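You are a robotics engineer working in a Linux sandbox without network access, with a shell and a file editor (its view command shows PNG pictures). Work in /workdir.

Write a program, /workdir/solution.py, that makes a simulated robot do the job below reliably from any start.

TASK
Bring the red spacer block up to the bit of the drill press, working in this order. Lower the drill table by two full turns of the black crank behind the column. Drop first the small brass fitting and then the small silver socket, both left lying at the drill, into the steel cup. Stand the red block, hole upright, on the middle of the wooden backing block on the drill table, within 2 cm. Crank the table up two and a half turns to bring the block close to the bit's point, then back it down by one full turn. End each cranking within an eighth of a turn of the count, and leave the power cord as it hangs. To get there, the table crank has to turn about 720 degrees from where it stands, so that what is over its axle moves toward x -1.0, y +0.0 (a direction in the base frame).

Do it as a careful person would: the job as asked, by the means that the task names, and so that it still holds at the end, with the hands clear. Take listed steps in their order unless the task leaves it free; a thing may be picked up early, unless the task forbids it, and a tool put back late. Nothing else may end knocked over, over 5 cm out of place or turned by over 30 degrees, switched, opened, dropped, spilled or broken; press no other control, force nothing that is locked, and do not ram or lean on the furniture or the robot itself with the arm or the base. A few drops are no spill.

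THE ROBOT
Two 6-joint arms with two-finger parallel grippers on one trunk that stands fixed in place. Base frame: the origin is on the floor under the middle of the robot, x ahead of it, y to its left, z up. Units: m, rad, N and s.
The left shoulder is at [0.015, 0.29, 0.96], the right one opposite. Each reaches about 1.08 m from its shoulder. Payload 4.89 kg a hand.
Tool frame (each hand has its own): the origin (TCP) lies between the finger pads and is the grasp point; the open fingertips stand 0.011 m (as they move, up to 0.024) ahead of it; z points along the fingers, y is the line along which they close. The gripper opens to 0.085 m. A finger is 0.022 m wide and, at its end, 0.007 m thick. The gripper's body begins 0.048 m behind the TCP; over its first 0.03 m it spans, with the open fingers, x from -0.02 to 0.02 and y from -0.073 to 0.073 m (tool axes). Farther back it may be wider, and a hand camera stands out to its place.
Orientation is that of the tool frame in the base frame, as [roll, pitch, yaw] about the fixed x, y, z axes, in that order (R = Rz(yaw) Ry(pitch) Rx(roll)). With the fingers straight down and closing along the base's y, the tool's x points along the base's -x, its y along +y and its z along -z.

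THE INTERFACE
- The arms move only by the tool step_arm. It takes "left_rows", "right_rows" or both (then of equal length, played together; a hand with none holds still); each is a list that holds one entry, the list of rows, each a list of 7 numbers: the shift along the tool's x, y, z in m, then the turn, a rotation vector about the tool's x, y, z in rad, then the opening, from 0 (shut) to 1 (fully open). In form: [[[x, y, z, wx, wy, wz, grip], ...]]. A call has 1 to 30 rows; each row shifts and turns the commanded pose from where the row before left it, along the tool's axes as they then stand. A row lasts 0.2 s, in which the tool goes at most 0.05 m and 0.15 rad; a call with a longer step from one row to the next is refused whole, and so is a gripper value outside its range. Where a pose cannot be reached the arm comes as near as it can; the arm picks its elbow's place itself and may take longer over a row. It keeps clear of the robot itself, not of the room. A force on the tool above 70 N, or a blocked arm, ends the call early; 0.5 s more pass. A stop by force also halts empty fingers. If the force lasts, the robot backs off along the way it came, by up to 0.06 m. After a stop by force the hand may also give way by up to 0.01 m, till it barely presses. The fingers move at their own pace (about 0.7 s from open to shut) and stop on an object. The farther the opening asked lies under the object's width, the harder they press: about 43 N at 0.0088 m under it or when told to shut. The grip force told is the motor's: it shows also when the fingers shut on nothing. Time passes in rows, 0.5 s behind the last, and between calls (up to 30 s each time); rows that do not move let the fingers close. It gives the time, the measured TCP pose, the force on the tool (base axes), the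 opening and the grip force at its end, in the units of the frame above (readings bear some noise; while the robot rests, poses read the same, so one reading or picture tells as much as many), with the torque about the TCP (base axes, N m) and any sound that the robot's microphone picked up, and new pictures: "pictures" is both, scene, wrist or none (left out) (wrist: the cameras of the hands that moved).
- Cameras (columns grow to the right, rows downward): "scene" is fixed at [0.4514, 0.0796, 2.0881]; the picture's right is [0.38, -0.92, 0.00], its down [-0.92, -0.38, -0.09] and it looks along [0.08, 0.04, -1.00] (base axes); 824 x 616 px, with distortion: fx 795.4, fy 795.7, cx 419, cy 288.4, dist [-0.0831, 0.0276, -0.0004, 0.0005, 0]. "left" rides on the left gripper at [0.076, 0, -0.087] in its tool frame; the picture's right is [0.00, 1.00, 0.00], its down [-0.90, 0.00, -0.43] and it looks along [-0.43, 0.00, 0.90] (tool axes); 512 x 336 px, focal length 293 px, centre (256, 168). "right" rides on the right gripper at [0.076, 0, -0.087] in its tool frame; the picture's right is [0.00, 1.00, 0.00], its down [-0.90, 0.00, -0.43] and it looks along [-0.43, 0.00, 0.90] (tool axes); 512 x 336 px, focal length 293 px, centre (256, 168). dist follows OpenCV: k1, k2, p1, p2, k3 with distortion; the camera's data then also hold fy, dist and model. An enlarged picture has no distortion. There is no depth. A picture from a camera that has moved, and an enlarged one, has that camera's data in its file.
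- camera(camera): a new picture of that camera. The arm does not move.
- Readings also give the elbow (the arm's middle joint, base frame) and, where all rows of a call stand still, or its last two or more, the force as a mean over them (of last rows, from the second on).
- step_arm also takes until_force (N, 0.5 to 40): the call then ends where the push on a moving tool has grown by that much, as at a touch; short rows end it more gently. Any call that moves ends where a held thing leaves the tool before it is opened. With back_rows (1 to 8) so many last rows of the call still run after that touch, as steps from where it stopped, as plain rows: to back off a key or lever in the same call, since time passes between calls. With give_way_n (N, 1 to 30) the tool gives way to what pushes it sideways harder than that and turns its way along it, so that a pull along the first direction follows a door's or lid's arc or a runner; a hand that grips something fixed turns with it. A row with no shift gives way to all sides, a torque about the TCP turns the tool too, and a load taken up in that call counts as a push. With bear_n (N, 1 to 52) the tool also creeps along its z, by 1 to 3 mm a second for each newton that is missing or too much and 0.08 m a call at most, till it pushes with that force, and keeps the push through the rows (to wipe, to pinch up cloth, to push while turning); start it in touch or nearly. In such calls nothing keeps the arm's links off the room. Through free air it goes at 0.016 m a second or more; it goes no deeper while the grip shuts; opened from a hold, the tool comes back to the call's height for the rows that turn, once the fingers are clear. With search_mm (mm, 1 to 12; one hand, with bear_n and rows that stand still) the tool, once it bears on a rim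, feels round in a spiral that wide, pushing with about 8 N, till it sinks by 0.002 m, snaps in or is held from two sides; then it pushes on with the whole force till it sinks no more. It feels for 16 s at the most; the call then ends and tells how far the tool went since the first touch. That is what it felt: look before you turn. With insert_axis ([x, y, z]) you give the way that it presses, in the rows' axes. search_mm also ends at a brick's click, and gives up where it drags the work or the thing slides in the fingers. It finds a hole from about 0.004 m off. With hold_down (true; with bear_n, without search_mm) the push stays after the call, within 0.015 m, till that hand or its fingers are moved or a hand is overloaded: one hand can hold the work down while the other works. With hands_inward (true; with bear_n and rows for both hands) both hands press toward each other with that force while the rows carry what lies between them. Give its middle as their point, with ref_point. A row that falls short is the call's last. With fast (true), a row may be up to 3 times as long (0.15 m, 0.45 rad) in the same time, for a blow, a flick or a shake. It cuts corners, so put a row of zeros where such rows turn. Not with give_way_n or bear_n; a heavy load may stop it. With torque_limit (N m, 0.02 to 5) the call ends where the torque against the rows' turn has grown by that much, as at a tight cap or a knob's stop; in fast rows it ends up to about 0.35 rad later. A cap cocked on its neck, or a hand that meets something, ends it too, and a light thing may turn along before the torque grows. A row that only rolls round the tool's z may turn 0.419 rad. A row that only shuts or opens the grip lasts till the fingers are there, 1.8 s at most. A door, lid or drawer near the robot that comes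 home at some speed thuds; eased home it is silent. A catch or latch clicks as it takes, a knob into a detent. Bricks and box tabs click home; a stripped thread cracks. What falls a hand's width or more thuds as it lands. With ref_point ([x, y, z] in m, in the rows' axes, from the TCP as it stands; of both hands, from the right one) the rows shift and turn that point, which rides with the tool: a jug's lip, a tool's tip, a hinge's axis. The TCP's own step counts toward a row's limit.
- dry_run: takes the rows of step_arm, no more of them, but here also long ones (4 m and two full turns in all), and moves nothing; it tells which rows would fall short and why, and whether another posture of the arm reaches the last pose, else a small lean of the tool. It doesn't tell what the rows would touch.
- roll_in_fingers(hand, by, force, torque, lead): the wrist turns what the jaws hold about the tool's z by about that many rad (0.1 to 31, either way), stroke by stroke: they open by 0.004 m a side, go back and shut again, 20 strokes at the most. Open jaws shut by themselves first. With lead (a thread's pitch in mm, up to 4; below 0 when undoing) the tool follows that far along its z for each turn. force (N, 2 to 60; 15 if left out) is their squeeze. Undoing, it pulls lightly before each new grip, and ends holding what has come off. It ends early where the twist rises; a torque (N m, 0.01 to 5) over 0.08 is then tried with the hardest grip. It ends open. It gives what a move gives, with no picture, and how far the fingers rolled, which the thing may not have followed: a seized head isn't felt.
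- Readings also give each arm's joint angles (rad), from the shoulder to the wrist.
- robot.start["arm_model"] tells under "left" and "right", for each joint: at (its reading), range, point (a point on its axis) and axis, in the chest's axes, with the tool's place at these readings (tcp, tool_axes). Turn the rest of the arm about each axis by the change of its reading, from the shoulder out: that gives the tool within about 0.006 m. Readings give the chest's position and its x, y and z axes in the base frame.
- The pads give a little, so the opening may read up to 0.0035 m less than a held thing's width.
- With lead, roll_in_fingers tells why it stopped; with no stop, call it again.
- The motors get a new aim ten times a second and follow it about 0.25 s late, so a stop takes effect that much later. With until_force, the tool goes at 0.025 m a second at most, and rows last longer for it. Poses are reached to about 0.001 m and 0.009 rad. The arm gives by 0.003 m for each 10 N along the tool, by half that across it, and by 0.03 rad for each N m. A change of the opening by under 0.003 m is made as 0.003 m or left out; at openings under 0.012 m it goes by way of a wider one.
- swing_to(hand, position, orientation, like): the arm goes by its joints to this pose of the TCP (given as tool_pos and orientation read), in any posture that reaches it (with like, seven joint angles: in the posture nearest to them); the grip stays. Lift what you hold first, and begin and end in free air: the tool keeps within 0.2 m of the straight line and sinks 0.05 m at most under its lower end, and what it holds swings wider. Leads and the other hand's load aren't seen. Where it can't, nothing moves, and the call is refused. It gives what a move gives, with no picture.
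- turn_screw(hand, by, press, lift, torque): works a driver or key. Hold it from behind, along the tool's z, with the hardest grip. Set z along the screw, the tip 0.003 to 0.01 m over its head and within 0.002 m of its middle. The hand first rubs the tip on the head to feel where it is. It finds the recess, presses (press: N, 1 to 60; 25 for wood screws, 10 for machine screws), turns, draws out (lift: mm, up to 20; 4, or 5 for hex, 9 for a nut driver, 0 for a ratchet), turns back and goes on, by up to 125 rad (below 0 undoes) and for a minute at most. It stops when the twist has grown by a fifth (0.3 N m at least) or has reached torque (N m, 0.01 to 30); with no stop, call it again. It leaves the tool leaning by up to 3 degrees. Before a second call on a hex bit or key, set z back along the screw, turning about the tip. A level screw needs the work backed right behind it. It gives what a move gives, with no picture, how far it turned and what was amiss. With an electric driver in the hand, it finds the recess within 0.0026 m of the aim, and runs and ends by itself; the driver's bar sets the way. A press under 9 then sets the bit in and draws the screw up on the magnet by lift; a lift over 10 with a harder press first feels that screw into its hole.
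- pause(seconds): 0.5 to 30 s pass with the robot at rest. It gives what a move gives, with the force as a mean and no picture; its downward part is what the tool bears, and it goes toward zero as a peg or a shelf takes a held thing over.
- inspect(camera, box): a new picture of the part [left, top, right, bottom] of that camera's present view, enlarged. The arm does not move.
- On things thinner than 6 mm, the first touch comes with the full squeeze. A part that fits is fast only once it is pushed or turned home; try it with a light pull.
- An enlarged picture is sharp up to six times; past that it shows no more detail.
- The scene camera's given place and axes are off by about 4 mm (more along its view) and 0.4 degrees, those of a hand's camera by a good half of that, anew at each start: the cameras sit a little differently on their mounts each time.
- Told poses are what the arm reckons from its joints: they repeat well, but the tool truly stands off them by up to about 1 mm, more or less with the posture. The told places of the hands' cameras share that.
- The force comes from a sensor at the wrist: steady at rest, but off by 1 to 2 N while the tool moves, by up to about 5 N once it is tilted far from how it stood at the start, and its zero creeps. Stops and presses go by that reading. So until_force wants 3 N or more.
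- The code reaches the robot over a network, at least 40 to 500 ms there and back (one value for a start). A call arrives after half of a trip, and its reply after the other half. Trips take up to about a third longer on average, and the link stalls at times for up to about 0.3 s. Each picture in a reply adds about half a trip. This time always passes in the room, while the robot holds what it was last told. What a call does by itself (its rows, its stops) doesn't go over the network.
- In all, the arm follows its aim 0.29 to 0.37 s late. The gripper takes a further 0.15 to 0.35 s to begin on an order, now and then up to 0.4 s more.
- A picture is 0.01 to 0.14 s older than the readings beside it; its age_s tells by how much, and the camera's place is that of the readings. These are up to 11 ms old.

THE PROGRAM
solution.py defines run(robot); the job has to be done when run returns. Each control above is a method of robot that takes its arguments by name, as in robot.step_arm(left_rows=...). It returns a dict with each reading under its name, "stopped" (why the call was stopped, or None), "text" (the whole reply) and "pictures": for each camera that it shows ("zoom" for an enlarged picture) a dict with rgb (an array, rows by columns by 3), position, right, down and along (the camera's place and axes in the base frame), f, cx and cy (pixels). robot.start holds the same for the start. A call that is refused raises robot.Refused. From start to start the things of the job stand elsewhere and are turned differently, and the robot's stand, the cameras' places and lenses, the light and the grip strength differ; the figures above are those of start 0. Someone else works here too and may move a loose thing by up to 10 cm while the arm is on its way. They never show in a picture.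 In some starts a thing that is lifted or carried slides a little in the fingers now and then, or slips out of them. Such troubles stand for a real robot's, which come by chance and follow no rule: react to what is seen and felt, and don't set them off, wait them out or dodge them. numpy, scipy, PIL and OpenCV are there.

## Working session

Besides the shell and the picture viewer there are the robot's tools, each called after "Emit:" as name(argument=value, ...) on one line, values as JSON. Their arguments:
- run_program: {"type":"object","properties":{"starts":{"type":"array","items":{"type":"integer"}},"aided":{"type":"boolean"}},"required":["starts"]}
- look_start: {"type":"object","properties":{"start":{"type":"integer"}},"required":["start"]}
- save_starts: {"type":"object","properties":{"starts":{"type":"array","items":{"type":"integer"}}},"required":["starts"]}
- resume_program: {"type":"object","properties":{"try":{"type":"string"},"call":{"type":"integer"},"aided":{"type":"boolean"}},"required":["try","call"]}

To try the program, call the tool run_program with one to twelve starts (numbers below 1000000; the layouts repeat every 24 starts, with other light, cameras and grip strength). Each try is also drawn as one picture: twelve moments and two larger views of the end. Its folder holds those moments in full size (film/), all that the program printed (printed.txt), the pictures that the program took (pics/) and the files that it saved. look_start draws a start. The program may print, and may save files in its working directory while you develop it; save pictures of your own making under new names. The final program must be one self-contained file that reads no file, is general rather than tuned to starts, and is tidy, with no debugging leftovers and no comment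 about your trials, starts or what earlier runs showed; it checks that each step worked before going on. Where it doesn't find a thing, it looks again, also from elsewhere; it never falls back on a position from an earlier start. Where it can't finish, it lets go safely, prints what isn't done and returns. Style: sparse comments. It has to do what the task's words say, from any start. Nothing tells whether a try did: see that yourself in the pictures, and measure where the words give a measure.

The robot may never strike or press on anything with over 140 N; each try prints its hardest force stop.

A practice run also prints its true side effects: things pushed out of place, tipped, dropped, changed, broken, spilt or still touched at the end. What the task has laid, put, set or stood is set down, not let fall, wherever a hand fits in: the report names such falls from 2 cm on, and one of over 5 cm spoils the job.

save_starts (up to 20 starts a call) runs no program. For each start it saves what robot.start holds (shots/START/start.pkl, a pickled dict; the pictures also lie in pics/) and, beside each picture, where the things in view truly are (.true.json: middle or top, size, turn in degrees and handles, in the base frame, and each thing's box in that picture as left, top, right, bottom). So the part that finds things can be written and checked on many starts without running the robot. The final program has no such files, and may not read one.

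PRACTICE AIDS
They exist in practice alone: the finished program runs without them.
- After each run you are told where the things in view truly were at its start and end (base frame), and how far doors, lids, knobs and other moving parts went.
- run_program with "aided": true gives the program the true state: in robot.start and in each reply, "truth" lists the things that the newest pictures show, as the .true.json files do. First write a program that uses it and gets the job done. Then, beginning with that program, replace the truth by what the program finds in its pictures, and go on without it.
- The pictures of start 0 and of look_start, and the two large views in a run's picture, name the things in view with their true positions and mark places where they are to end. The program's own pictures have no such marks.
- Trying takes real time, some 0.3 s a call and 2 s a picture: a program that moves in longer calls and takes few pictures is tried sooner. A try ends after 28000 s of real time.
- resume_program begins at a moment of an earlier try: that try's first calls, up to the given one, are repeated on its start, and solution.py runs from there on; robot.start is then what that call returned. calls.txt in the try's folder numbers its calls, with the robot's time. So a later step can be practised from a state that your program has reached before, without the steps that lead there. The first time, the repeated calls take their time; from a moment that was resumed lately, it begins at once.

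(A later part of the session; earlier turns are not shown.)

```bash
cd /workdir && cat src/10_geometry.py src/20_planning.py
```

```text
"""Drill press job: lower the table, clear two parts into the cup, set the spacer under the bit, raise the table.

Plans are made in the drill's frame: origin on the floor under the middle of the backing block,
y toward the column, z up. Heights of things on the table are given for the table's first level.
"""
import itertools
from contextlib import suppress
from dataclasses import dataclass, replace

import cv2
import numpy as np
from scipy import ndimage, optimize
from scipy.spatial.transform import Rotation

UP = np.array([0.0, 0.0, 1.0])
TURN = 2 * np.pi
rad = np.radians

TABLE_TOP, WOOD_TOP = 1.093, 1.131
TABLE_LOW, TABLE_HIGH = np.array([-0.156, -0.141]), np.array([0.166, 0.151])
SLOTS = [((-0.113, -0.071), (-0.099, 0.105)), ((0.109, -0.071), (0.123, 0.105))]
BIT, BIT_TIP, BIT_RADIUS = np.array([0.004, -0.001]), 1.170, 0.005
COLUMN = np.array([0.004, 0.219])
AXLE, CRANK_RADIUS, HANDLE_RADIUS = np.array([-0.016, 0.387, 1.07]), 0.08, 0.011
HANDLE_END, LEAD = 0.398, 0.015
SIZES = {'wood': (0.16, 0.21, 0.038), 'cup': (0.072, 0.072, 0.075), 'fitting': (0.044, 0.015, 0.013),
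         'socket': (0.022, 0.022, 0.028), 'block': (0.04, 0.04, 0.025)}
CUP_FOOT, CUP_RIM = 0.031, 0.035
HELD_WIDTHS = {'fitting': [(0.011, 0.019), (0.039, 0.049)], 'socket': [(0.019, 0.037)],
               'block': [(0.036, 0.045)], 'cup': [(0.063, 0.072)]}

FULL_OPEN, TOOL_LENGTH, FINGER_REACH = 0.085, 0.242, 0.0245
CAMERA_AT = np.array([0.076, 0.0, -0.087])
CAMERA_PITCH = rad(25.4)


class Failure(Exception):
    """A step can't be done."""


def turn_about(axis, angle):
    angle = np.asarray(angle, float)
    i, j = (axis + 1) % 3, (axis + 2) % 3
    m = np.zeros(angle.shape + (3, 3))
    m[..., axis, axis] = 1
    m[..., i, i] = m[..., j, j] = np.cos(angle)
    m[..., j, i] = np.sin(angle)
    m[..., i, j] = -np.sin(angle)
    return m


def wrap(angle, period=TURN):
    return (angle + period / 2) % period - period / 2


def length(v):
    return np.sqrt((np.asarray(v) ** 2).sum(-1))


def flat(heading):
    return np.stack([np.cos(heading), np.sin(heading), np.zeros_like(heading)], -1)


def ring(count):
    return flat(np.arange(count) * TURN / count)


def corners(low, high):
    return np.array(list(itertools.product(*zip(low, high))), float)


def attitude(heading, tilt, roll):
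    """Tool axes with the fingers `tilt` below level; roll 0 has the hand's camera on top."""
    ahead = np.array([[0.0, 0, 1], [0, -1, 0], [1, 0, 0]])
    return turn_about(2, heading) @ turn_about(1, tilt) @ ahead @ turn_about(2, roll)


def poses_of(states):
    """States are rows of x, y, z, heading, tilt, roll."""
    states = np.atleast_2d(states)
    return states[:, :3], attitude(*states[:, 3:].T)


def state_of(position, axes):
    x, y, z = axes[:, 2]
    heading, tilt = np.arctan2(y, x), np.arctan2(-z, np.hypot(x, y))
    rest = attitude(heading, tilt, 0.0).T @ axes
    return np.r_[position, heading, tilt, np.arctan2(rest[1, 0], rest[0, 0])]


def shifted(state, shift):
    return state + np.concatenate([shift, np.zeros_like(shift)], -1)


def subdivide(points, scale, step):
    out = [points[0][None]]
    for a, b in zip(points[:-1], points[1:]):
        n = max(1, int(np.ceil(length((b - a) * scale) / step)))
        out.append(np.linspace(a, b, n + 1)[1:])
    return np.concatenate(out)


@dataclass
class Thing:
    """A loose thing; `foot` is the height of what it stands on, for the table's first level."""
    kind: str
    xy: np.ndarray
    yaw: float = 0.0
    foot: float = WOOD_TOP
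    tipped: bool = False

    @property
    def size(self):
        a, b, c = SIZES[self.kind]
        return np.array((c, b, a) if self.tipped else (a, b, c))

    def centre(self, level):
        return np.array([*self.xy, self.foot + level + self.size[2] / 2])

    def vertices(self, level, margin=0.0):
        """Corners of a convex body with the thing's outline."""
        half = self.size / 2 + margin
        if self.kind == 'block':
            points = corners(-half, half)
        elif self.kind == 'cup':
            points = np.r_[CUP_FOOT * ring(16) - half * UP, (CUP_RIM + 0.001) * ring(16) + half * UP]
        elif self.kind == 'socket':
            points = np.r_[ring(12) - 0.6 * UP, ring(12) + UP] * half     # its foot mirrors what it stands on
        else:
            section = ring(6) * (1, 2 / np.sqrt(3), 0)
            points = np.roll(np.r_[section - UP, section + UP], 1, 1) * half
        return points @ turn_about(2, self.yaw).T + self.centre(level)

    def balls(self, level):
        radius = min(self.size.min() / 2 + 0.001, 0.007)
        spans = [np.linspace(radius - s / 2, s / 2 - radius, int(np.ceil(s / 0.016))) for s in self.size]
        grid = np.array(list(itertools.product(*spans))) * (self.size > 0.016)
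        return np.c_[grid @ turn_about(2, self.yaw).T + self.centre(level), np.full(len(grid), radius + 0.001)]


def foot_at(xy):
    """The height of what a thing would stand on there."""
    return np.where((np.abs(xy) < np.array(SIZES['wood'][:2]) / 2 + 0.002).all(-1), WOOD_TOP, TABLE_TOP)


def box_distance(p, low, high):
    d = np.abs(p - np.add(low, high) / 2) - np.subtract(high, low) / 2
    return length(np.maximum(d, 0)) + np.minimum(d.max(-1), 0)


def post_distance(p, xy, radius, bottom, top):
    side = length(p[..., :2] - xy) - radius
    end = np.maximum(bottom - p[..., 2], p[..., 2] - top)
    return np.hypot(np.maximum(side, 0), np.maximum(end, 0)) + np.minimum(np.maximum(side, end), 0)


def cup_distance(p, xy, foot):
    height = SIZES['cup'][2]
    r, z = length(p[..., :2] - xy), p[..., 2] - foot
    along = np.clip(z / height, 0, 1)
    wall = np.hypot(r - (CUP_FOOT + (CUP_RIM - CUP_FOOT) * along), z - along * height)
    return wall - 0.0015


class Site:
    """Where the drill stands, how its crank is turned and what lies on its table."""

    BOXES = [((-0.075, -0.055, 1.455), (0.085, 0.30, 1.69)),      # head
             ((-0.04, -0.095, 1.52), (0.05, 0.0, 1.69)),          # switch
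             ((-0.125, -0.135, 1.66), (0.135, 0.5, 2.1)),         # belt cover
             ((0.03, -0.08, 1.38), (0.12, -0.02, 1.69)),          # depth stop
             ((0.09, -0.12, 1.32), (0.20, 0.22, 1.69)),           # feed levers
             ((0.11, 0.25, 0.5), (0.30, 0.65, 1.5)),              # power cord
             ((0.04, 0.25, 1.2), (0.15, 0.32, 1.5)),
             ((0.0, 0.27, 1.335), (0.15, 0.42, 1.46)),            # motor lead
             ((-3.0, 0.648, 0.0), (3.0, 1.5, 3.0))]               # wall
    POSTS = [(BIT, BIT_RADIUS, BIT_TIP, 1.3), (BIT, 0.027, 1.29, 1.4), (BIT, 0.042, 1.385, 1.42),
             (BIT, 0.062, 1.405, 1.69), (COLUMN, 0.044, 0.0, 1.5), (COLUMN, 0.052, 1.2, 1.242),
             (np.array([0.004, 0.38]), 0.082, 1.44, 1.69)]

    def __init__(self, xy, yaw):
        self.place(xy, yaw)
        self.crank = 0.0
        self.things = {'wood': Thing('wood', np.zeros(2), 0.0, TABLE_TOP)}

    def place(self, xy, yaw):
        self.origin, self.yaw, self.axes = np.array([*xy, 0.0]), yaw, turn_about(2, yaw)

    @property
    def level(self):
        return LEAD * self.crank / TURN

    def to_base(self, p):
        return p @ self.axes.T + self.origin

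    def from_base(self, p):
        return (p - self.origin) @ self.axes

    def handle(self, angle):
        angle = np.asarray(angle, float)
        return AXLE + np.stack([-CRANK_RADIUS * np.sin(angle), np.zeros_like(angle),
                                LEAD * angle / TURN - CRANK_RADIUS * np.cos(angle)], -1)

    def distance(self, p, skip=(), sink=0.0, near=0.08):
        """Distance of points from all but the things in `skip`, with table and wood taken `sink` lower."""
        level, x = self.level, AXLE[0]
        boxes = self.BOXES + [((*TABLE_LOW - 0.003, 1.0 + level), (*TABLE_HIGH + 0.003, TABLE_TOP + level - sink))]
        if 'handle' in skip:
            boxes.append(((x - 0.09, 0.25, 0.94), (x + 0.09, 0.334, 1.17)))
        else:
            ends = np.array([self.handle(self.crank), AXLE + UP * level])
            boxes.append(((ends[:, 0].min() - 0.02, 0.25, ends[:, 2].min() - 0.02),
                          (ends[:, 0].max() + 0.02, 0.402, ends[:, 2].max() + 0.02)))
        if 'cup' not in self.things:
            boxes.append(((-0.15, -0.14, 1.0), (0.15, 0.15, WOOD_TOP + level + 0.03)))
            boxes.append(((-0.08, -0.11, 1.0), (0.1, 0.12, WOOD_TOP + level + 0.08)))
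        d = np.full(p.shape[:-1], 1.0)
        low, high = p.reshape(-1, 3).min(0) - near, p.reshape(-1, 3).max(0) + near
        for a, b in boxes:
            if (a < high).all() and (b > low).all():
                d = np.minimum(d, box_distance(p, a, b))
        for xy, radius, bottom, top in self.POSTS + [(COLUMN, 0.062, 0.92 + level, 1.087 + level)]:
            if ((*xy - radius, bottom) < high).all() and ((*xy + radius, top) > low).all():
                d = np.minimum(d, post_distance(p, xy, radius, bottom, top))
        for name, thing in self.things.items():
            centre, half = thing.centre(level), thing.size / 2
            if name in skip or (centre - length(half) > high).any() or (centre + length(half) < low).any():
                continue
            if thing.kind == 'cup':
                d = np.minimum(d, cup_distance(p, thing.xy, thing.foot + level))
            elif thing.kind == 'socket':
                d = np.minimum(d, post_distance(p, thing.xy, half[0], centre[2] - half[2], centre[2] + half[2]))
            else:
                top = half - UP * sink * (thing.kind == 'wood')
                d = np.minimum(d, box_distance((p - centre) @ turn_about(2, thing.yaw), -half, top))
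        return d


def gripper_balls(width):
    """Balls (x, y, z, radius in the tool frame) that cover the gripper, its camera and the flange."""
    half = width / 2
    tip = np.sqrt(0.0575 ** 2 - (half - 0.0057) ** 2) - 0.0328
    spread = (width - 0.03) / 0.055
    knee, knuckle = np.array([0.062 + 0.005 * spread, -0.075 - 0.017 * spread]), np.array([half + 0.026, tip - 0.052])
    finger = [(x, half + 0.0035, tip - z, 0.004) for x in (-0.0075, 0, 0.0075) for z in (0.0035, 0.011, 0.02, 0.03)]
    finger += [(x, half + 0.007, tip - z, 0.007) for x in (-0.005, 0.005) for z in (0.013, 0.024, 0.035)]
    finger += [(x, *yz, 0.009) for x in (-0.011, 0.011)
               for yz in np.linspace((half + 0.008, tip - 0.046), (0.013, -0.07), 4)]
    finger += [(x, *knuckle, 0.008) for x in (-0.006, 0.006)]
    finger += [(0, *yz, 0.009) for yz in np.linspace(knuckle, knee, 5)[1:]]
    finger += [(0, 0.046, -0.079, 0.012), (0, 0.014, -0.068, 0.018), (0, 0.022, -0.088, 0.021)]
    finger += [(-0.044, 0.007, z, 0.015) for z in (-0.095, -0.113)] + [(0.081, 0.004, -0.101, 0.017)]
    body = [(*(0.024 * flat(a)[:2]), -0.113, 0.015) for a in np.arange(8) * TURN / 8]
    body += [(0.045, 0, -0.119, 0.008), (0.058, 0, -0.113, 0.008)]
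    body += [(0, 0, z, 0.044) for z in (-0.145, -0.175, -0.21, -0.242, -0.265)]
    return np.concatenate([finger, np.array(finger) * (1, -1, 1, 1), body])


class Arm:
    """Kinematics of one six-joint arm, with its present posture and commanded pose."""

    UPPER, FORE, SIDEWAYS, WRIST = 0.425, 0.392, 0.134, 0.1
    JOINTS = [0, 1, 3, 4, 5, 6]
    LINK_RADII = np.repeat([0.075, 0.065, 0.072, 0.055, 0.052], [2, 6, 3, 8, 6])

    def __init__(self, name, start):
        model = start['arm_model'][name]
        self.name, self.side = name, 1 if name == 'right' else -1
        self.base = np.add(start['chest position'], model['point'][0])
        self.low, self.high = (np.array(model['range'])[self.JOINTS] + (0.11, -0.11)).T
        self.low[2], self.low[4], self.high[4] = 0.28, 0.243, 2.4
        self.rest_axes = np.array([[-1.0, 0, 0], [0, 0, self.side], [0, self.side, 0]])
        self.read(start)
        self.aim = self.pose
        self.opening = self.width

    def read(self, reply):
        self.q = np.array(reply[self.name + '_joint angles'])[self.JOINTS]
        self.pose = (np.array(reply[self.name + '_tool_pos']),
                     Rotation.from_euler('xyz', reply[self.name + '_orientation']).as_matrix())
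        self.width = reply[self.name + '_width']
        self.force = np.array(reply[self.name + '_contact_force'])

    def take_up_drift(self):
        """Contact can shift the commanded pose, which a free hand then shows."""
        turn = Rotation.from_matrix(self.aim[1].T @ self.pose[1]).magnitude()
        if length(self.pose[0] - self.aim[0]) > 0.0014 or turn > 0.012:
            self.aim = self.pose

    def forward(self, q):
        """Tool positions, tool axes and the middles of the balls that cover the links."""
        q = np.atleast_2d(q)
        yaw, pitch = self.side * q[:, 0], q[:, 1] + q[:, 2] - q[:, 3]
        out, inward = flat(yaw), self.side * flat(yaw + np.pi / 2)

        def ray(angle):
            return np.sin(angle)[:, None] * out + np.cos(angle)[:, None] * UP

        upper, fore, wrist = ray(q[:, 1]), ray(q[:, 1] + q[:, 2]), ray(pitch + np.pi / 2)
        elbow = self.base + self.UPPER * upper
        hand = elbow + self.FORE * fore
        axes = (turn_about(2, yaw) @ turn_about(1, pitch) @ turn_about(0, -self.side * q[:, 4])
                @ turn_about(1, q[:, 5]) @ self.rest_axes)
        position = hand + self.SIDEWAYS * inward + self.WRIST * wrist + TOOL_LENGTH * axes[:, :, 2]
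        links = [self.base + s * inward for s in (0.0, 0.15)]
        links += [self.base + 0.138 * inward + s * upper for s in np.linspace(0.07, 0.36, 6)]
        links += [elbow + s * inward for s in (0.155, 0.08, 0.007)]
        links += [elbow + 0.007 * inward + s * fore for s in np.linspace(0.06, 0.35, 8)]
        links += [hand + s * inward for s in (-0.015, 0.035, 0.085)]
        links += [hand + self.SIDEWAYS * inward + s * wrist for s in (-0.022, 0.015, 0.055)]
        return position, axes, np.stack(links, 1)

    def inverse(self, position, axes):
        """Joint angles with the elbow up and the wrist unflipped; nan where there are none."""
        w = position - TOOL_LENGTH * axes[:, :, 2] - self.base
        with np.errstate(invalid='ignore'):
            reach = np.sqrt(w[:, 0] ** 2 + w[:, 1] ** 2 - self.SIDEWAYS ** 2)
            yaw = np.arctan2(w[:, 1], w[:, 0]) - np.arctan2(self.side * self.SIDEWAYS, reach)
            m = turn_about(2, -yaw) @ axes @ self.rest_axes.T
            sign = -self.side
            pitch = np.arctan2(sign * m[:, 0, 1], sign * m[:, 2, 1])
            x, z = reach - self.WRIST * np.cos(pitch), w[:, 2] + self.WRIST * np.sin(pitch)
            elbow = np.arccos((x * x + z * z - self.UPPER ** 2 - self.FORE ** 2) / (2 * self.UPPER * self.FORE))
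            lift = np.arctan2(x, z) - np.arctan2(self.FORE * np.sin(elbow), self.UPPER + self.FORE * np.cos(elbow))
            middle = (self.low[3] + self.high[3]) / 2
            q = np.stack([wrap(self.side * yaw), lift, elbow, middle + wrap(lift + elbow - pitch - middle),
                          np.arccos(np.clip(m[:, 1, 1], -1, 1)), np.arctan2(sign * m[:, 1, 0], -sign * m[:, 1, 2])], 1)
        q[~self.allows(q) | (reach < 0.1)] = np.nan
        return q

    def allows(self, q):
        return ((q > self.low) & (q < self.high)).all(-1)

    def coarse_balls(self, position, axes, links):
        hand = np.array([(0, 0, -0.25, 0.055), (0, 0, -0.19, 0.05), (0, 0, -0.12, 0.06), (0.08, 0, -0.1, 0.03),
                         (0, 0.035, -0.06, 0.05), (0, -0.035, -0.06, 0.05), (0, 0, -0.01, 0.06)])
        points = position[:, None] + hand[:, :3] @ axes.transpose(0, 2, 1)
        return np.concatenate([links, points], 1), np.concatenate([self.LINK_RADII, hand[:, 3]])


JOINT_SCALE = np.array([0.7, 0.7, 0.5, 0.3, 0.27, 0.1])
STATE_SCALE = np.array([1, 1, 1, 0.2, 0.2, 0.1])


def find_route(start, goal, is_free, low, high, scale, step, rounds, rng):
    """Corner points from start to goal by two random trees, then shortened; None if none is found."""

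    def advance(a, b):
        points = subdivide([a, b], scale, step)[1:]
        free = is_free(points)
        return points[:len(points) if free.all() else max(free.argmin() - 1, 0)], free.all()

    if advance(start, goal)[1]:
        return [start, goal]
    trees = [([start], [-1]), ([goal], [-1])]

    def grow(tree, target, most):
        nodes, parents = tree
        gaps = length((np.array(nodes) - target) * scale)
        k = gaps.argmin()
        points, whole = advance(nodes[k], nodes[k] + (target - nodes[k]) * min(1, most / max(gaps[k], 1e-9)))
        if len(points):
            nodes.append(points[-1])
            parents.append(k)
        return len(points) > 0, whole

    def branch(tree):
        k, points = len(tree[0]) - 1, []
        while k >= 0:
            points.append(tree[0][k])
            k = tree[1][k]
        return points

    for i in range(rounds):
        mine, other = trees[i % 2], trees[1 - i % 2]
        spread = rng.choice([0.03, 0.1, 0.3])
        target = np.clip(mine[0][rng.integers(len(mine[0]))] + rng.normal(size=len(start)) * spread / scale, low, high)
        if grow(mine, target, 20 * step)[0] and grow(other, mine[0][-1], np.inf)[1]:
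            break
    else:
        return None
    route = branch(trees[0])[::-1] + branch(trees[1])[1:]
    for _ in range(40):
        if len(route) < 3:
            break
        i, j = np.sort(rng.choice(len(route) - 1, 2, replace=False))
        a, b = (route[k] + (route[k + 1] - route[k]) * rng.random() for k in (i, j))
        if advance(a, b)[1]:
            route = route[:i + 1] + [a, b] + route[j + 1:]
    pruned, k = [start], 0
    while k < len(route) - 1:
        k = next(j for j in range(len(route) - 1, k, -1) if j == k + 1 or advance(route[k], route[j])[1])
        pruned.append(route[k])
    return pruned


@dataclass
class Hand:
    """An arm with an opening and a load (balls in the tool frame), for planning."""
    site: Site
    arm: Arm
    width: float
    load: np.ndarray = None
    skip: tuple = ()
    sink: float = 0.0
    other: Arm = None
    body_margin: float = 0.0

    def joints(self, position, axes):
        return self.arm.inverse(self.site.to_base(position), self.site.axes @ axes)

    def room_at(self, q):
        """Clearance of each posture; -1 where the arm can't take it."""
        q = np.atleast_2d(q)
        room = np.full(len(q), -1.0)
        balls = gripper_balls(self.width)
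        if self.load is not None:
            balls = np.concatenate([balls, self.load])
        valid = np.flatnonzero(self.arm.allows(q))
        for rows in np.array_split(valid, len(valid) // 400 + 1) if len(valid) else []:
            position, axes, links = self.arm.forward(q[rows])
            points = position[:, None] + balls[:, :3] @ axes.transpose(0, 2, 1)
            gaps = [self.site.distance(self.site.from_base(points), self.skip, self.sink) - balls[:, 3],
                    self.site.distance(self.site.from_base(links), self.skip, near=0.14) - Arm.LINK_RADII]
            points, radii = self.arm.coarse_balls(position, axes, links)
            body = [box_distance(points[:, 4:], (-0.15, -0.56, 0.0), (0.18, 0.56, 0.81)) - radii[4:] + 0.02,
                    post_distance(points, (-0.07, 0), 0.04, 0.0, 1.5) - radii,
                    box_distance(points, (-0.13, -0.13, 1.48), (0.02, 0.13, 1.72)) - radii]
            pairs = [(points[:, 19:], radii[19:], points[:, :9], radii[:9]),
                     (points[:, 27:], radii[27:], points[:, 9:19], radii[9:19])]
            if self.other is not None:
                pairs.append((points, radii, *self.other.coarse_balls(*self.other.forward(self.other.q))))
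            body += [(length(a[:, :, None] - b[:, None]) - rb).min(2) - ra for a, ra, b, rb in pairs]
            gaps += [5 * (gap - self.body_margin) for gap in body]
            room[rows] = np.minimum(np.concatenate(gaps, 1).min(1), 0.06)
        return room

    def room(self, states):
        return self.room_at(self.joints(*poses_of(states)))

    def room_along(self, position, axes):
        q = self.joints(position, axes)
        if np.isnan(q).any() or np.abs(np.diff(q, axis=0)).max(initial=0) > 0.6:
            return -1.0
        return self.room_at(q).min()

    def room_through(self, states):
        return self.room_along(*poses_of(subdivide(states, STATE_SCALE, 0.006)))

    def margin_test(self, ends, margin):
        """Postures pass with `margin` of room, or less close to a tighter end of the way."""
        rooms, places = np.maximum(self.room_at(ends), -0.03) - 0.001, self.arm.forward(ends)[0]

        def passes(q):
            away = length(self.arm.forward(np.nan_to_num(q))[0][:, None] - places)
            return self.room_at(q) > np.minimum(margin, (rooms + 0.1 * away).min(1))
        return passes

    def joint_route(self, start, goal, rng):
        for margin, rounds in ((0.035, 150), (0.02, 500), (0.01, 1500)):
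            route = find_route(start, goal, self.margin_test(np.array([start, goal]), margin),
                               self.arm.low, self.arm.high, JOINT_SCALE, 0.012, rounds, rng)
            if route:
                return route
        return None

    def carry_route(self, start, goal, low, high, rng):
        """A way between two states that keeps within the given bounds."""
        ends = self.joints(*poses_of([start, goal]))
        low, high = np.minimum(low, np.minimum(start, goal)), np.maximum(high, np.maximum(start, goal))
        for margin, rounds in ((0.012, 150), (0.007, 300)):
            passes = self.margin_test(ends, margin)
            route = find_route(start, goal, lambda s: passes(self.joints(*poses_of(s))),
                               low, high, STATE_SCALE, 0.005, rounds, rng)
            if route and self.room_through(route) > 0:
                return route
        return None
```

```bash
cd /workdir && cat src/30_motion.py src/40_grasps.py src/45_crank.py src/46_views.py
```

```text
class Blocked(Exception):
    """A move ended early."""


def states_grid(headings, tilts, rolls=(0.0, np.pi)):
    angles = np.array(list(itertools.product(headings, tilts, rolls)))
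    return np.c_[np.zeros((len(angles), 3)), angles]


class Mover:
    """Carries out collision-checked moves of both arms."""

    def __init__(self, robot):
        self.robot = robot
        self.arms = [Arm(name, robot.start) for name in ('left', 'right')]
        self.rng = np.random.default_rng(0)
        self.site = None
        self.parked = {}
        self.body_margin = 0.036
        self.active = None
        self.trail = []

    def other(self, arm):
        return self.arms[1 - self.arms.index(arm)]

    def hand(self, arm, width=None, **options):
        """The arm as it is now, beside the other arm."""
        return Hand(self.site, arm, arm.width if width is None else width, other=self.other(arm),
                    body_margin=self.body_margin, **options)

    def hands(self, width, **options):
        return [Hand(self.site, arm, width, body_margin=self.body_margin, **options) for arm in self.arms]

    def switch_cost(self, hand):
        return hand.arm is not self.active

    def state(self, arm):
        return state_of(self.site.from_base(arm.pose[0]), self.site.axes.T @ arm.pose[1])

    def play(self, arm, positions, axes, openings=None, held=False, **options):
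        """One row for each pose (base frame); `held` if the hand is bound to something. Raises Blocked."""
        openings = np.broadcast_to(arm.opening if openings is None else openings, len(positions))
        self.parked.pop(arm.name, None)
        for part in np.array_split(np.arange(len(positions)), (len(positions) + 29) // 30):
            if not held:
                arm.take_up_drift()
            rows, aim = [], arm.aim
            for k in part:
                rows.append([*(positions[k] - aim[0]) @ aim[1], *Rotation.from_matrix(aim[1].T @ axes[k]).as_rotvec(),
                             np.clip(openings[k] / FULL_OPEN, 0, 1)])
                aim = positions[k], axes[k]
            order = {arm.name + '_rows': [np.array(rows).tolist()]}
            try:
                if len(rows) > 12 and 'fall short' in self.robot.dry_run(**order)['text']:
                    self.body_margin += 0.005
                    raise Blocked(f'the {arm.name} arm would fall short')
                reply = self.robot.step_arm(**order, **options)
            except self.robot.Refused as refusal:
                raise Blocked(str(refusal)) from refusal
            for each in self.arms:
                each.read(reply)
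            arm.aim, arm.opening = aim, openings[part[-1]]
            stopped = reply['stopped'] or length(arm.pose[0] - aim[0]) > (0.025 if held else 0.012)
            done = part[:length(positions[part] - arm.pose[0]).argmin()] if stopped else part
            self.trail += [(positions[k], axes[k]) for k in done]
            if stopped:
                arm.aim = arm.pose
                raise Blocked(reply['stopped'] or f'the {arm.name} arm fell short')

    def glide(self, arm, positions, axes, pace=0.012, then=None, **options):
        """Through poses of the drill's frame, at `pace` metres a row at most, `then` to an opening."""
        keys = [arm.aim, *zip(self.site.to_base(positions), self.site.axes @ axes)]
        poses = []
        for (p0, r0), (p1, r1) in zip(keys[:-1], keys[1:]):
            turn = Rotation.from_matrix(r0.T @ r1).as_rotvec()
            n = int(max(length(p1 - p0) / pace, length(turn) / min(0.12, 7 * pace))) + 1
            poses += [(p0 + (p1 - p0) * s, r0 @ Rotation.from_rotvec(turn * s).as_matrix())
                      for s in np.arange(1, n + 1) / n]
        openings = [arm.opening] * len(poses)
        if then is not None:
            poses += poses[-1:] * 2
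            openings += [arm.opening, then]
        self.play(arm, *map(np.array, zip(*poses)), openings, **options)

    def slide(self, arm, states, pace=0.012, **options):
        """Through states, resting for a row at each so that no corner is cut."""
        legs = [subdivide([a, b], STATE_SCALE, 0.98 * pace)[1:] for a, b in zip(states[:-1], states[1:])]
        dense = np.concatenate([part for leg in legs for part in (leg, leg[-1:])])[:-1]
        self.glide(arm, *poses_of(dense), pace=pace, **options)

    def grip(self, arm, width):
        self.play(arm, arm.aim[0][None], arm.aim[1][None], width, held=True)
        return arm.width

    def set_down(self, arm, height):
        """Sink till the load is borne, to that height at most; False if there was no touch."""
        state = self.state(arm)
        try:
            self.slide(arm, [state, np.r_[state[:2], height, state[3:]]], pace=0.002, until_force=4)
        except Blocked:
            return True
        return False

    def retrace(self, arm):
        if self.trail:
            positions, axes = map(np.array, zip(*self.trail[::-1]))
            self.glide(arm, self.site.from_base(positions), self.site.axes.T @ axes, until_force=12)

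    def back_out(self, arm, skip, distance):
        state = self.state(arm)
        self.slide(arm, [state, best_way_out(self.hand(arm, skip=skip, sink=SINK), state, distance)[1]])

    def travel(self, arm, goal):
        """Take the empty hand to a posture, slowly where it passes close to something."""
        hand = self.hand(arm)
        start = arm.inverse(arm.aim[0][None], arm.aim[1][None])[0]
        if np.isnan(start).any():
            start = np.clip(arm.q, arm.low + 0.01, arm.high - 0.01)
            self.play(arm, *arm.forward(subdivide([arm.q, start], 1.0, 0.03))[:2])
        route = hand.joint_route(start, goal, self.rng)
        if route is None:
            raise Blocked(f'no free way for the {arm.name} arm')
        rows = []
        for a, b in zip(route[:-1], route[1:]):
            q = subdivide([a, b], JOINT_SCALE, 0.002)
            position, axes, links = arm.forward(q)
            room = ndimage.minimum_filter1d(hand.room_at(q[::4]), 9).repeat(4)[1:len(q)]
            turn = length(Rotation.from_matrix(axes[1:] @ axes[:-1].transpose(0, 2, 1)).as_rotvec())
            way = np.maximum(length(np.diff(position, axis=0)), length(np.diff(links, axis=0)).max(1))
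            cost = np.maximum.reduce([way / np.clip(0.7 * room, 0.012, 0.036), turn / 0.115,
                                      np.abs(np.diff(q, axis=0)).max(1) / 0.2])
            spent = np.r_[0, np.cumsum(cost)]
            marks = np.linspace(0, spent[-1], int(spent[-1]) + 2)[1:]
            rows += [a + (b - a) * s for s in np.interp(marks, spent, np.linspace(0, 1, len(q)))] + [b]
        self.play(arm, *arm.forward(np.array(rows[:-1]))[:2])

    def park(self, arm):
        """Fold the arm up over its base, as far from the work as there is room."""
        if arm.name in self.parked:
            return
        q = np.array([(swing, -0.55, 1.65, 1.1, np.pi / 2, np.clip(arm.q[5], -1.5, 1.5))
                      for swing in np.arange(-0.9, 0.95, 0.15)])
        hand = self.hand(arm)
        away = length(self.site.from_base(arm.forward(q)[0])[:, :2] - (-0.25, 0.1))
        self.travel(arm, q[np.argmax(10 * np.minimum(hand.room_at(q), 0.04) + 0.5 * np.minimum(away, 0.45)
                                     - 0.03 * np.abs(q[:, 0]))])
        self.parked[arm.name] = True

    def reach(self, hand, positions, axes):
        """Bring a planned hand to a pose of the drill's frame, with its opening."""
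        arm, goal = hand.arm, hand.joints(positions, axes)[0]
        if np.isnan(goal).any():
            raise Blocked(f'out of reach of the {arm.name} arm')
        self.park(self.other(arm))
        self.active = arm
        if hand.width < arm.width - 0.003:
            self.grip(arm, hand.width)
        self.travel(arm, goal)
        if abs(hand.width - arm.width) > 0.003:
            self.grip(arm, hand.width)


SINK = 0.012
STAND_OFF, CRANK_STAND_OFF = 0.05, 0.075


@dataclass
class Pick:
    score: float
    hand: Hand
    state: np.ndarray
    entry: np.ndarray
    span: float


def ways_to_grip(thing):
    """(width between the pads, headings, offset along the thing, cost) for each way of taking it."""
    along, across, _ = thing.size
    if thing.kind == 'socket':
        return [(along, np.arange(24) * TURN / 24, 0.0, 0.0)]
    if thing.kind == 'fitting':
        ways = [(across, 0, (0, 10, 20), (0.0, -0.007, 0.007), 0.0), (along, 90, (0, 7), (0.0,), 0.002),
                (0.026, 0, (33,), (0.0,), 0.006), (0.038, 0, (48,), (0.0,), 0.005), (along, 90, (22,), (0.0,), 0.008)]
    else:
        ways = [(across, quarter, (0, 7), (0.0,), 0.0) for quarter in ((0,) if thing.tipped else (0, 90))]
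    return [(span, thing.yaw + rad(quarter + np.add.outer([0, 180], sorted({-skew, skew}))).ravel(), offset,
             cost + 0.00015 * skew + 0.15 * abs(offset))
            for span, quarter, skews, offsets, cost in ways for skew in skews for offset in offsets]


def set_on(states, thing, level):
    """Put the pads over the thing, their lowest corner just clear of the face that it stands or is to stand on."""
    thickness, gap = SIZES[thing.kind][2], 0.002 if thing.kind == 'fitting' else 0.0045
    x, z = (g.ravel() for g in np.meshgrid(np.linspace(-0.011, 0.011, 12), FINGER_REACH - np.linspace(0, 0.037, 19)))
    sin, cos = np.sin(states[:, 4:5]), np.cos(states[:, 4:5])
    ahead, down = (z * cos + x * sin, flat(states[:, 3])), (z * sin - x * cos, -UP)
    (deep, inward), (wide, sideways) = (ahead, down) if thing.tipped else (down, ahead)
    depth = thickness / 2 - gap - deep.max(1, keepdims=True)
    touching = deep + depth > -thickness / 2
    lead = (wide * touching).sum(1, keepdims=True) / touching.sum(1, keepdims=True)
    states[:, :3] = thing.centre(level) + depth * inward - lead * sideways
    return states


def best_way_out(hand, state, distance):
    """(room, state) of the freest straight way from a state to one `distance` back or up."""
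    options = []
    for slope in sorted({state[4], rad(20), rad(45), rad(70), rad(90)}):
        back = shifted(state, distance * (np.sin(slope) * UP - np.cos(slope) * flat(state[3])))
        room = min(hand.room_through([back, state]), replace(hand, sink=0.0, skip=()).room(back)[0] + 0.002)
        options.append((min(room, 0.012) - 0.001 * abs(slope - state[4]), back))
    return max(options, key=lambda option: option[0])


def find_picks(mover, name):
    """The best pick for each arm, side of the camera, tilt and way of gripping."""
    thing, level = mover.site.things[name], mover.site.level
    tilts = rad([20, 25, 30, 35, 40, 45, 50, 60, 70]) if name == 'block' else rad([25, 32, 39, 46, 55, 65, 80])
    groups = {}
    plays = (0.011, 0.0), (0.008, 0.0), (0.008, -0.003), (0.008, 0.003)
    for (span, headings, offset, cost), (play, aside) in itertools.product(ways_to_grip(thing), plays):
        states = set_on(states_grid(headings, tilts), thing, level)
        states = shifted(states, offset * flat(thing.yaw) + aside * flat(states[:, 3] + np.pi / 2))
        for k, hand in enumerate(mover.hands(span + 2 * play, skip=(name,), sink=SINK)):
            rooms = hand.room(states)
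            for state, room in zip(states[rooms > 0.002], rooms[rooms > 0.002]):
                penalty = (cost + 0.002 * abs(state[4] - rad(45)) + 0.001 * (state[5] > 0)
                           + 0.0005 * mover.switch_cost(hand) + 0.4 * (0.011 - play + abs(aside)))
                key = k, state[4], state[5], span
                groups.setdefault(key, []).append((min(room, 0.011) - penalty, penalty, hand, state, span))
    picks = []
    for group in sorted(groups.values(), key=lambda g: -max(c[0] for c in g))[:30]:
        found = []
        for score, penalty, hand, state, span in sorted(group, key=lambda c: -c[0])[:4]:
            room, entry = best_way_out(hand, state, STAND_OFF)
            if room > 0.002:
                found.append(Pick(min(score, room - penalty), hand, state, entry, span))
        picks += sorted(found, key=lambda pick: -pick.score)[:1]
    return sorted(picks, key=lambda pick: -pick.score)


def loaded(pick, name):
    """The pick's hand holding the thing, and the thing's middle in the tool frame."""
    site = pick.hand.site
    balls, (position, axes) = site.things[name].balls(site.level), poses_of(pick.state)
    load = np.c_[(balls[:, :3] - position[0]) @ axes[0], balls[:, 3]]
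    return replace(pick.hand, width=pick.span + 0.008, load=load, sink=0.0), load[:, :3].mean(0)


def find_drop(hand, middle, grasp):
    """(score, state, entry) for letting a held part go low in the cup's mouth."""
    site = hand.site
    cup = site.things['cup']
    rim = cup.foot + site.level + cup.size[2]
    states = states_grid(grasp[3] + rad(np.arange(-120, 121, 15)), rad([30, 40, 50, 60, 70, 80]), [grasp[5]])
    states[:, :3] = [*cup.xy, rim] - poses_of(states)[1] @ middle
    states = states[~np.isnan(hand.joints(*poses_of(states))[:, 0])]
    heights = np.repeat([-0.025, -0.015, -0.005, 0.005, 0.015, 0.025], len(states))
    states = shifted(np.tile(states, (6, 1)), heights[:, None] * UP)
    if not len(states):
        return None
    rooms = hand.room(states)
    scores = (np.minimum(rooms, 0.008) + 0.002 - 0.08 * (heights + 0.025) - 0.0015 * np.abs(states[:, 3] - grasp[3])
              - 0.001 * np.abs(states[:, 4] - grasp[4]))
    for k in np.argsort(-scores)[:25]:
        entry = shifted(states[k], UP * max(0.032 - heights[k], 0.01))
        if rooms[k] > 0.003 and hand.room_through([entry, states[k]]) > max(rooms[k].clip(0, 0.008) - 0.002, 0.003):
            return scores[k], states[k], entry
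    return None


def find_stand(hand, middle, grasp):
    """(score, state, entry) for standing the held block on the middle of the backing block."""
    site = hand.site
    offsets = np.array([(0, 0, 0)] + [r * flat(a) for r in (0.004, 0.008, 0.012) for a in np.arange(8) * TURN / 8])
    tipped = site.things['block'].tipped      # then half a roll of the slanted hand turns it upright
    tilt, roll = (np.pi / 2 - grasp[4], grasp[5] + np.pi) if tipped else grasp[4:]
    states = states_grid(grasp[3] + rad(np.arange(-105, 106, 15)), [tilt], [roll])
    states[:, :3] = [*site.things['wood'].xy, WOOD_TOP + site.level + SIZES['block'][2] / 2] - poses_of(states)[1] @ middle
    states = shifted(np.repeat(states, len(offsets), 0), np.tile(offsets, (len(states), 1)))
    misses = np.resize(length(offsets), len(states))
    low = replace(hand, sink=SINK)
    rooms = np.minimum(low.room(states), low.room(shifted(states, UP * 0.008)))
    scores = np.minimum(rooms, 0.01) + 0.001 - 0.5 * misses - 0.001 * np.abs(states[:, 3] - grasp[3])
    k = scores.argmax()
    if rooms[k] <= 0.003:
        return None
    wrist = hand.arm.side * hand.joints(*poses_of([grasp, states[k]]))[:, 5]
    if tipped and wrist[1] < wrist[0]:
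        states[k, 5] -= TURN
    entries = shifted(np.tile(states[k], (4, 1)), np.outer([0.008, 0.012, 0.016, 0.02], UP))
    free = np.minimum.accumulate(low.room(entries)) >= min(rooms[k], 0.009)
    return scores[k], states[k], entries[max(free.sum() - 1, 0)]


def places_to_rise(site, start, entry):
    """Places on the backing block that are clear of its edges and of the cup, the best first, then the start's."""
    half = np.array(SIZES['wood'][:2]) / 2
    xy = np.r_[[start[:2]], list(itertools.product(np.arange(-0.06, 0.061, 0.015), np.arange(-0.075, 0.076, 0.015)))]
    clear = np.minimum((half - np.abs(xy)).min(1), 2 * (length(xy - site.things['cup'].xy) - CUP_RIM))
    scores = np.minimum(clear, 0.055) - 0.15 * (length(xy - start[:2]) + length(xy - entry[:2]))
    wanted = start[2] > WOOD_TOP + site.level and entry[2] > start[2] + 0.03
    return [xy[k] for k in np.argsort(-scores)[:40] if wanted and scores[k] > scores[0]] + [start[:2]]


def plan_carry(mover, hand, start, entry):
    """A way for a held thing that stays over the table and no higher than it must."""
    top, needed = max(start[2], entry[2]), min(0.009, hand.room(np.array([start, entry])).min() - 0.001)
    for xy in places_to_rise(hand.site, start, entry):
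        route = [start, np.r_[xy, start[2:]], np.r_[xy, top, start[3:]], entry]
        if hand.room_through(route) >= needed:
            return route
    low = np.array([-0.13, -0.1, start[2], min(start[3], entry[3]) - 0.5, rad(20), start[5]])
    high = np.array([0.08, 0.1, top + 0.015, max(start[3], entry[3]) + 0.5, rad(80), start[5]])
    if start[5] != entry[5]:
        high[2] += 0.03
    elif start[4] == entry[4]:
        low[4] = high[4] = start[4]
    return hand.carry_route(start, entry, low, high, mover.rng)


def find_lift(hand, state):
    """(room, state) just off the surface: straight up, or away from what is overhead or what the thing lies against."""
    lifts = [(0.008 * UP, 0.0), (0.035 * UP, 0.003)] + [(0.006 * UP + 0.012 * out, 0.002) for out in ring(12)]
    hand = replace(hand, sink=SINK)
    slack, options = max(0.004 - hand.room(state)[0], 0.0), []
    for lift, cost in lifts:
        way = [state, shifted(state, lift)]
        room = min(hand.room_through(way) + slack, hand.room(way[1])[0], replace(hand, load=None).room_through(way))
        options.append((min(room, 0.01) - cost, way[1]))
        if room > 0.008:
            break
    return max(options, key=lambda option: option[0])


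def plan_transfer(mover, name, find_goal):
    """The pick, the way with the thing in hand, and the state in which it is let go."""
    plans = []
    for pick in find_picks(mover, name):
        if len(plans) >= 6 and pick.score < sorted(plan[0] for plan in plans)[-3] - 0.002:
            break
        hand, middle = loaded(pick, name)
        room, lifted = find_lift(hand, pick.state)
        goal = find_goal(hand, middle, pick.state) if room > 0 else None
        if goal:
            plans.append((min(pick.score, goal[0], room) + 0.3 * (pick.score + goal[0]), pick, hand, lifted, goal))
    for _, pick, hand, lifted, (_, state, entry) in sorted(plans, key=lambda plan: -plan[0])[:8]:
        route = plan_carry(mover, hand, lifted, entry)
        if route:
            return pick, route, state
    raise Failure(f'no way to move the {name}')


def cup_path(site, goal):
    """Turns and foot places that take the cup to `goal`, its rim dipping under the bit if it stands round it."""
    cup = site.things['cup']
    out = np.r_[(goal - BIT) / length(goal - BIT), 0.0]
    rim, edge = cup.size[2] * UP - CUP_RIM * out, -CUP_FOOT * out
    first, last = cup.xy + rim[:2], goal + rim[:2]
    keys = [(*first, 0, 0), (*first, 0, 0.004), (*last, 0, 0.004)]
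    if length(cup.xy - BIT) < CUP_RIM:
        keys[2:2] = [(*BIT - 0.022 * out[:2], rad(36), 0.004), (*last, rad(36), 0.004)]
    keys = subdivide(np.array(keys), np.array([1, 1, 0.07, 1]), 0.004)
    turns = Rotation.from_rotvec(keys[:, 2:3] * np.cross(out, UP)).as_matrix()
    return turns, np.c_[keys[:, :2] - (turns @ rim)[:, :2], cup.foot + site.level + keys[:, 3] - (turns @ edge)[:, 2]]


def plan_cup_move(mover):
    """The pick and the tool's poses that set the cup just far enough aside to free the middle."""
    site = mover.site
    cup = site.things['cup']
    shell = np.array([(CUP_FOOT + (CUP_RIM - CUP_FOOT) * s) * flat(a) + s * cup.size[2] * UP
                      for s in np.linspace(0, 1, 7) for a in np.arange(24) * TURN / 24])
    states = states_grid(np.arange(24) * TURN / 24, rad([10, 20, 30, 40]))
    states[:, :3] = [*cup.xy, cup.foot + site.level + 0.045]
    grips = [(hand, states[hand.room(states) > 0.004]) for hand in mover.hands(FULL_OPEN)]
    options = []
    for goal in BIT + 0.045 * flat(np.arange(36) * TURN / 36)[:, :2]:
        if length(goal - cup.xy) > 0.043 or length(goal) < 0.045 or abs(goal[0]) > 0.056:
            continue
        turns, feet = cup_path(site, goal)
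        clear = site.distance(feet[:, None] + shell @ turns.transpose(0, 2, 1), ('cup',), 0.02).min()
        for hand, starts in grips if clear > 0.004 else []:
            for state in starts:
                position, axes = poses_of(state)
                path = feet + turns @ (position[0] - feet[0]), turns @ axes[0]
                room = replace(hand, width=0.068, skip=('cup',)).room_along(path[0][::3], path[1][::3])
                score = min(room, 0.012) + min(clear, 0.008) - 0.2 * length(goal - cup.xy) - 0.001 * (state[5] > 0)
                if room > 0.004:
                    options.append((score, hand, state, path, goal))
    for score, hand, state, path, goal in sorted(options, key=lambda option: -option[0])[:20]:
        room, entry = best_way_out(hand, state, STAND_OFF + 0.02)
        if room > 0.003:
            return Pick(score, hand, state, entry, 0.067), path, goal
    raise Failure('no way to set the cup aside')


@dataclass
class Strokes:
    """How a hand works the crank: it turns with the fixed handle, lets go, swings back and grips again."""
    hand: Hand
    lean: float
    low: float
    high: float

    DEPTH, SHUT, LOOSE = 0.005, 0.012, 0.048

    def poses(self, angles, pitches, back=0.0):
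        angles, pitches = np.broadcast_arrays(np.atleast_1d(angles), pitches)
        axes = turn_about(1, pitches) @ attitude(-self.lean, 0.0, -np.pi / 2)
        return self.hand.site.handle(angles) - (self.DEPTH + back) * axes[:, :, 2], axes

    def felt_angle(self):
        """The crank's angle by the hand that holds it."""
        site, (position, axes) = self.hand.site, self.hand.arm.pose
        x, _, z = site.from_base(position + self.DEPTH * axes[:, 2]) - AXLE - UP * site.level
        return site.crank + wrap(np.arctan2(-x, -z) - site.crank)


def plan_strokes(mover, first, last):
    """The arm, lean and range of pitch with the most room over the whole cranking."""
    angles = np.linspace(first, last, int(abs(last - first) / rad(25)) + 2)
    pitches = rad(np.arange(-30, 91, 7.5))
    options = []
    for hand, lean in itertools.product(mover.hands(Strokes.LOOSE, skip=('handle',)), rad([0, 10, 20])):
        strokes = Strokes(hand, lean, 0.0, 0.0)
        q = hand.joints(*strokes.poses(np.tile(angles, len(pitches)), pitches.repeat(len(angles))))
        rooms = hand.room_at(q).reshape(len(pitches), -1).min(1)
        ease = np.nan_to_num(np.abs(np.sin(q[:, 4]))).reshape(len(pitches), -1).min(1)
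        ends = hand.joints(*strokes.poses(np.tile([first, last], len(pitches)), pitches.repeat(2), CRANK_STAND_OFF))
        rooms = np.minimum(rooms, replace(hand, width=FULL_OPEN).room_at(ends).reshape(-1, 2).min(1))
        for steps in (4, 6, 8):
            for k in range(len(pitches) - steps):
                room, free = rooms[k:k + steps + 1].min(), ease[k:k + steps + 1].min()
                score = min(room, 0.018) + 0.02 * min(free, 0.45) + 0.0008 * steps - 0.005 * abs(lean - rad(10))
                options.append((score - 0.001 * abs(pitches[k]), room,
                                Strokes(hand, lean, pitches[k], pitches[k + steps])))
    _, room, strokes = max(options, key=lambda option: option[0])
    if room < 0.005:
        raise Failure('no arm can work the crank')
    return strokes


def find_view(mover, target, heading, elevation, distance, margin=0.025, taken=()):
    """The hand and state nearest to the wished one whose camera has the target clear of the fingers."""
    states = states_grid(heading + rad(np.arange(-60, 61, 10)), elevation + rad(np.arange(-20, 21, 5)))
    ranges = np.repeat(distance + np.array([-0.03, 0, 0.03, 0.06, 0.1]), len(states))
    states = np.tile(states, (5, 1))
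    sights = poses_of(states)[1][:, :, 2]
    costs = (np.abs(states[:, 3] - heading) + 1.5 * np.abs(states[:, 4] - elevation) + 5 * np.abs(ranges - distance)
             + 0.25 * (states[:, 5] > 0))
    for sight in taken:
        costs += 5 * np.maximum(0.5 - length(sights - sight), 0)
    states[:, 4] -= (CAMERA_PITCH - rad(6)) * np.cos(states[:, 5])
    states[:, :3] = target - ranges[:, None] * sights - poses_of(states)[1] @ CAMERA_AT
    options = []
    for hand in mover.hands(FULL_OPEN):
        order = np.argsort(costs)
        order = order[~np.isnan(hand.joints(*poses_of(states[order]))[:, 0])]
        for part in np.array_split(order, len(order) // 100 + 1):
            free = part[hand.room(states[part]) > margin] if len(part) else []
            if len(free):
                options.append((costs[free[0]] + 0.3 * mover.switch_cost(hand), hand, states[free[0]], sights[free[0]]))
                break
    return min(options, key=lambda option: option[0])[1:] if options else None
```

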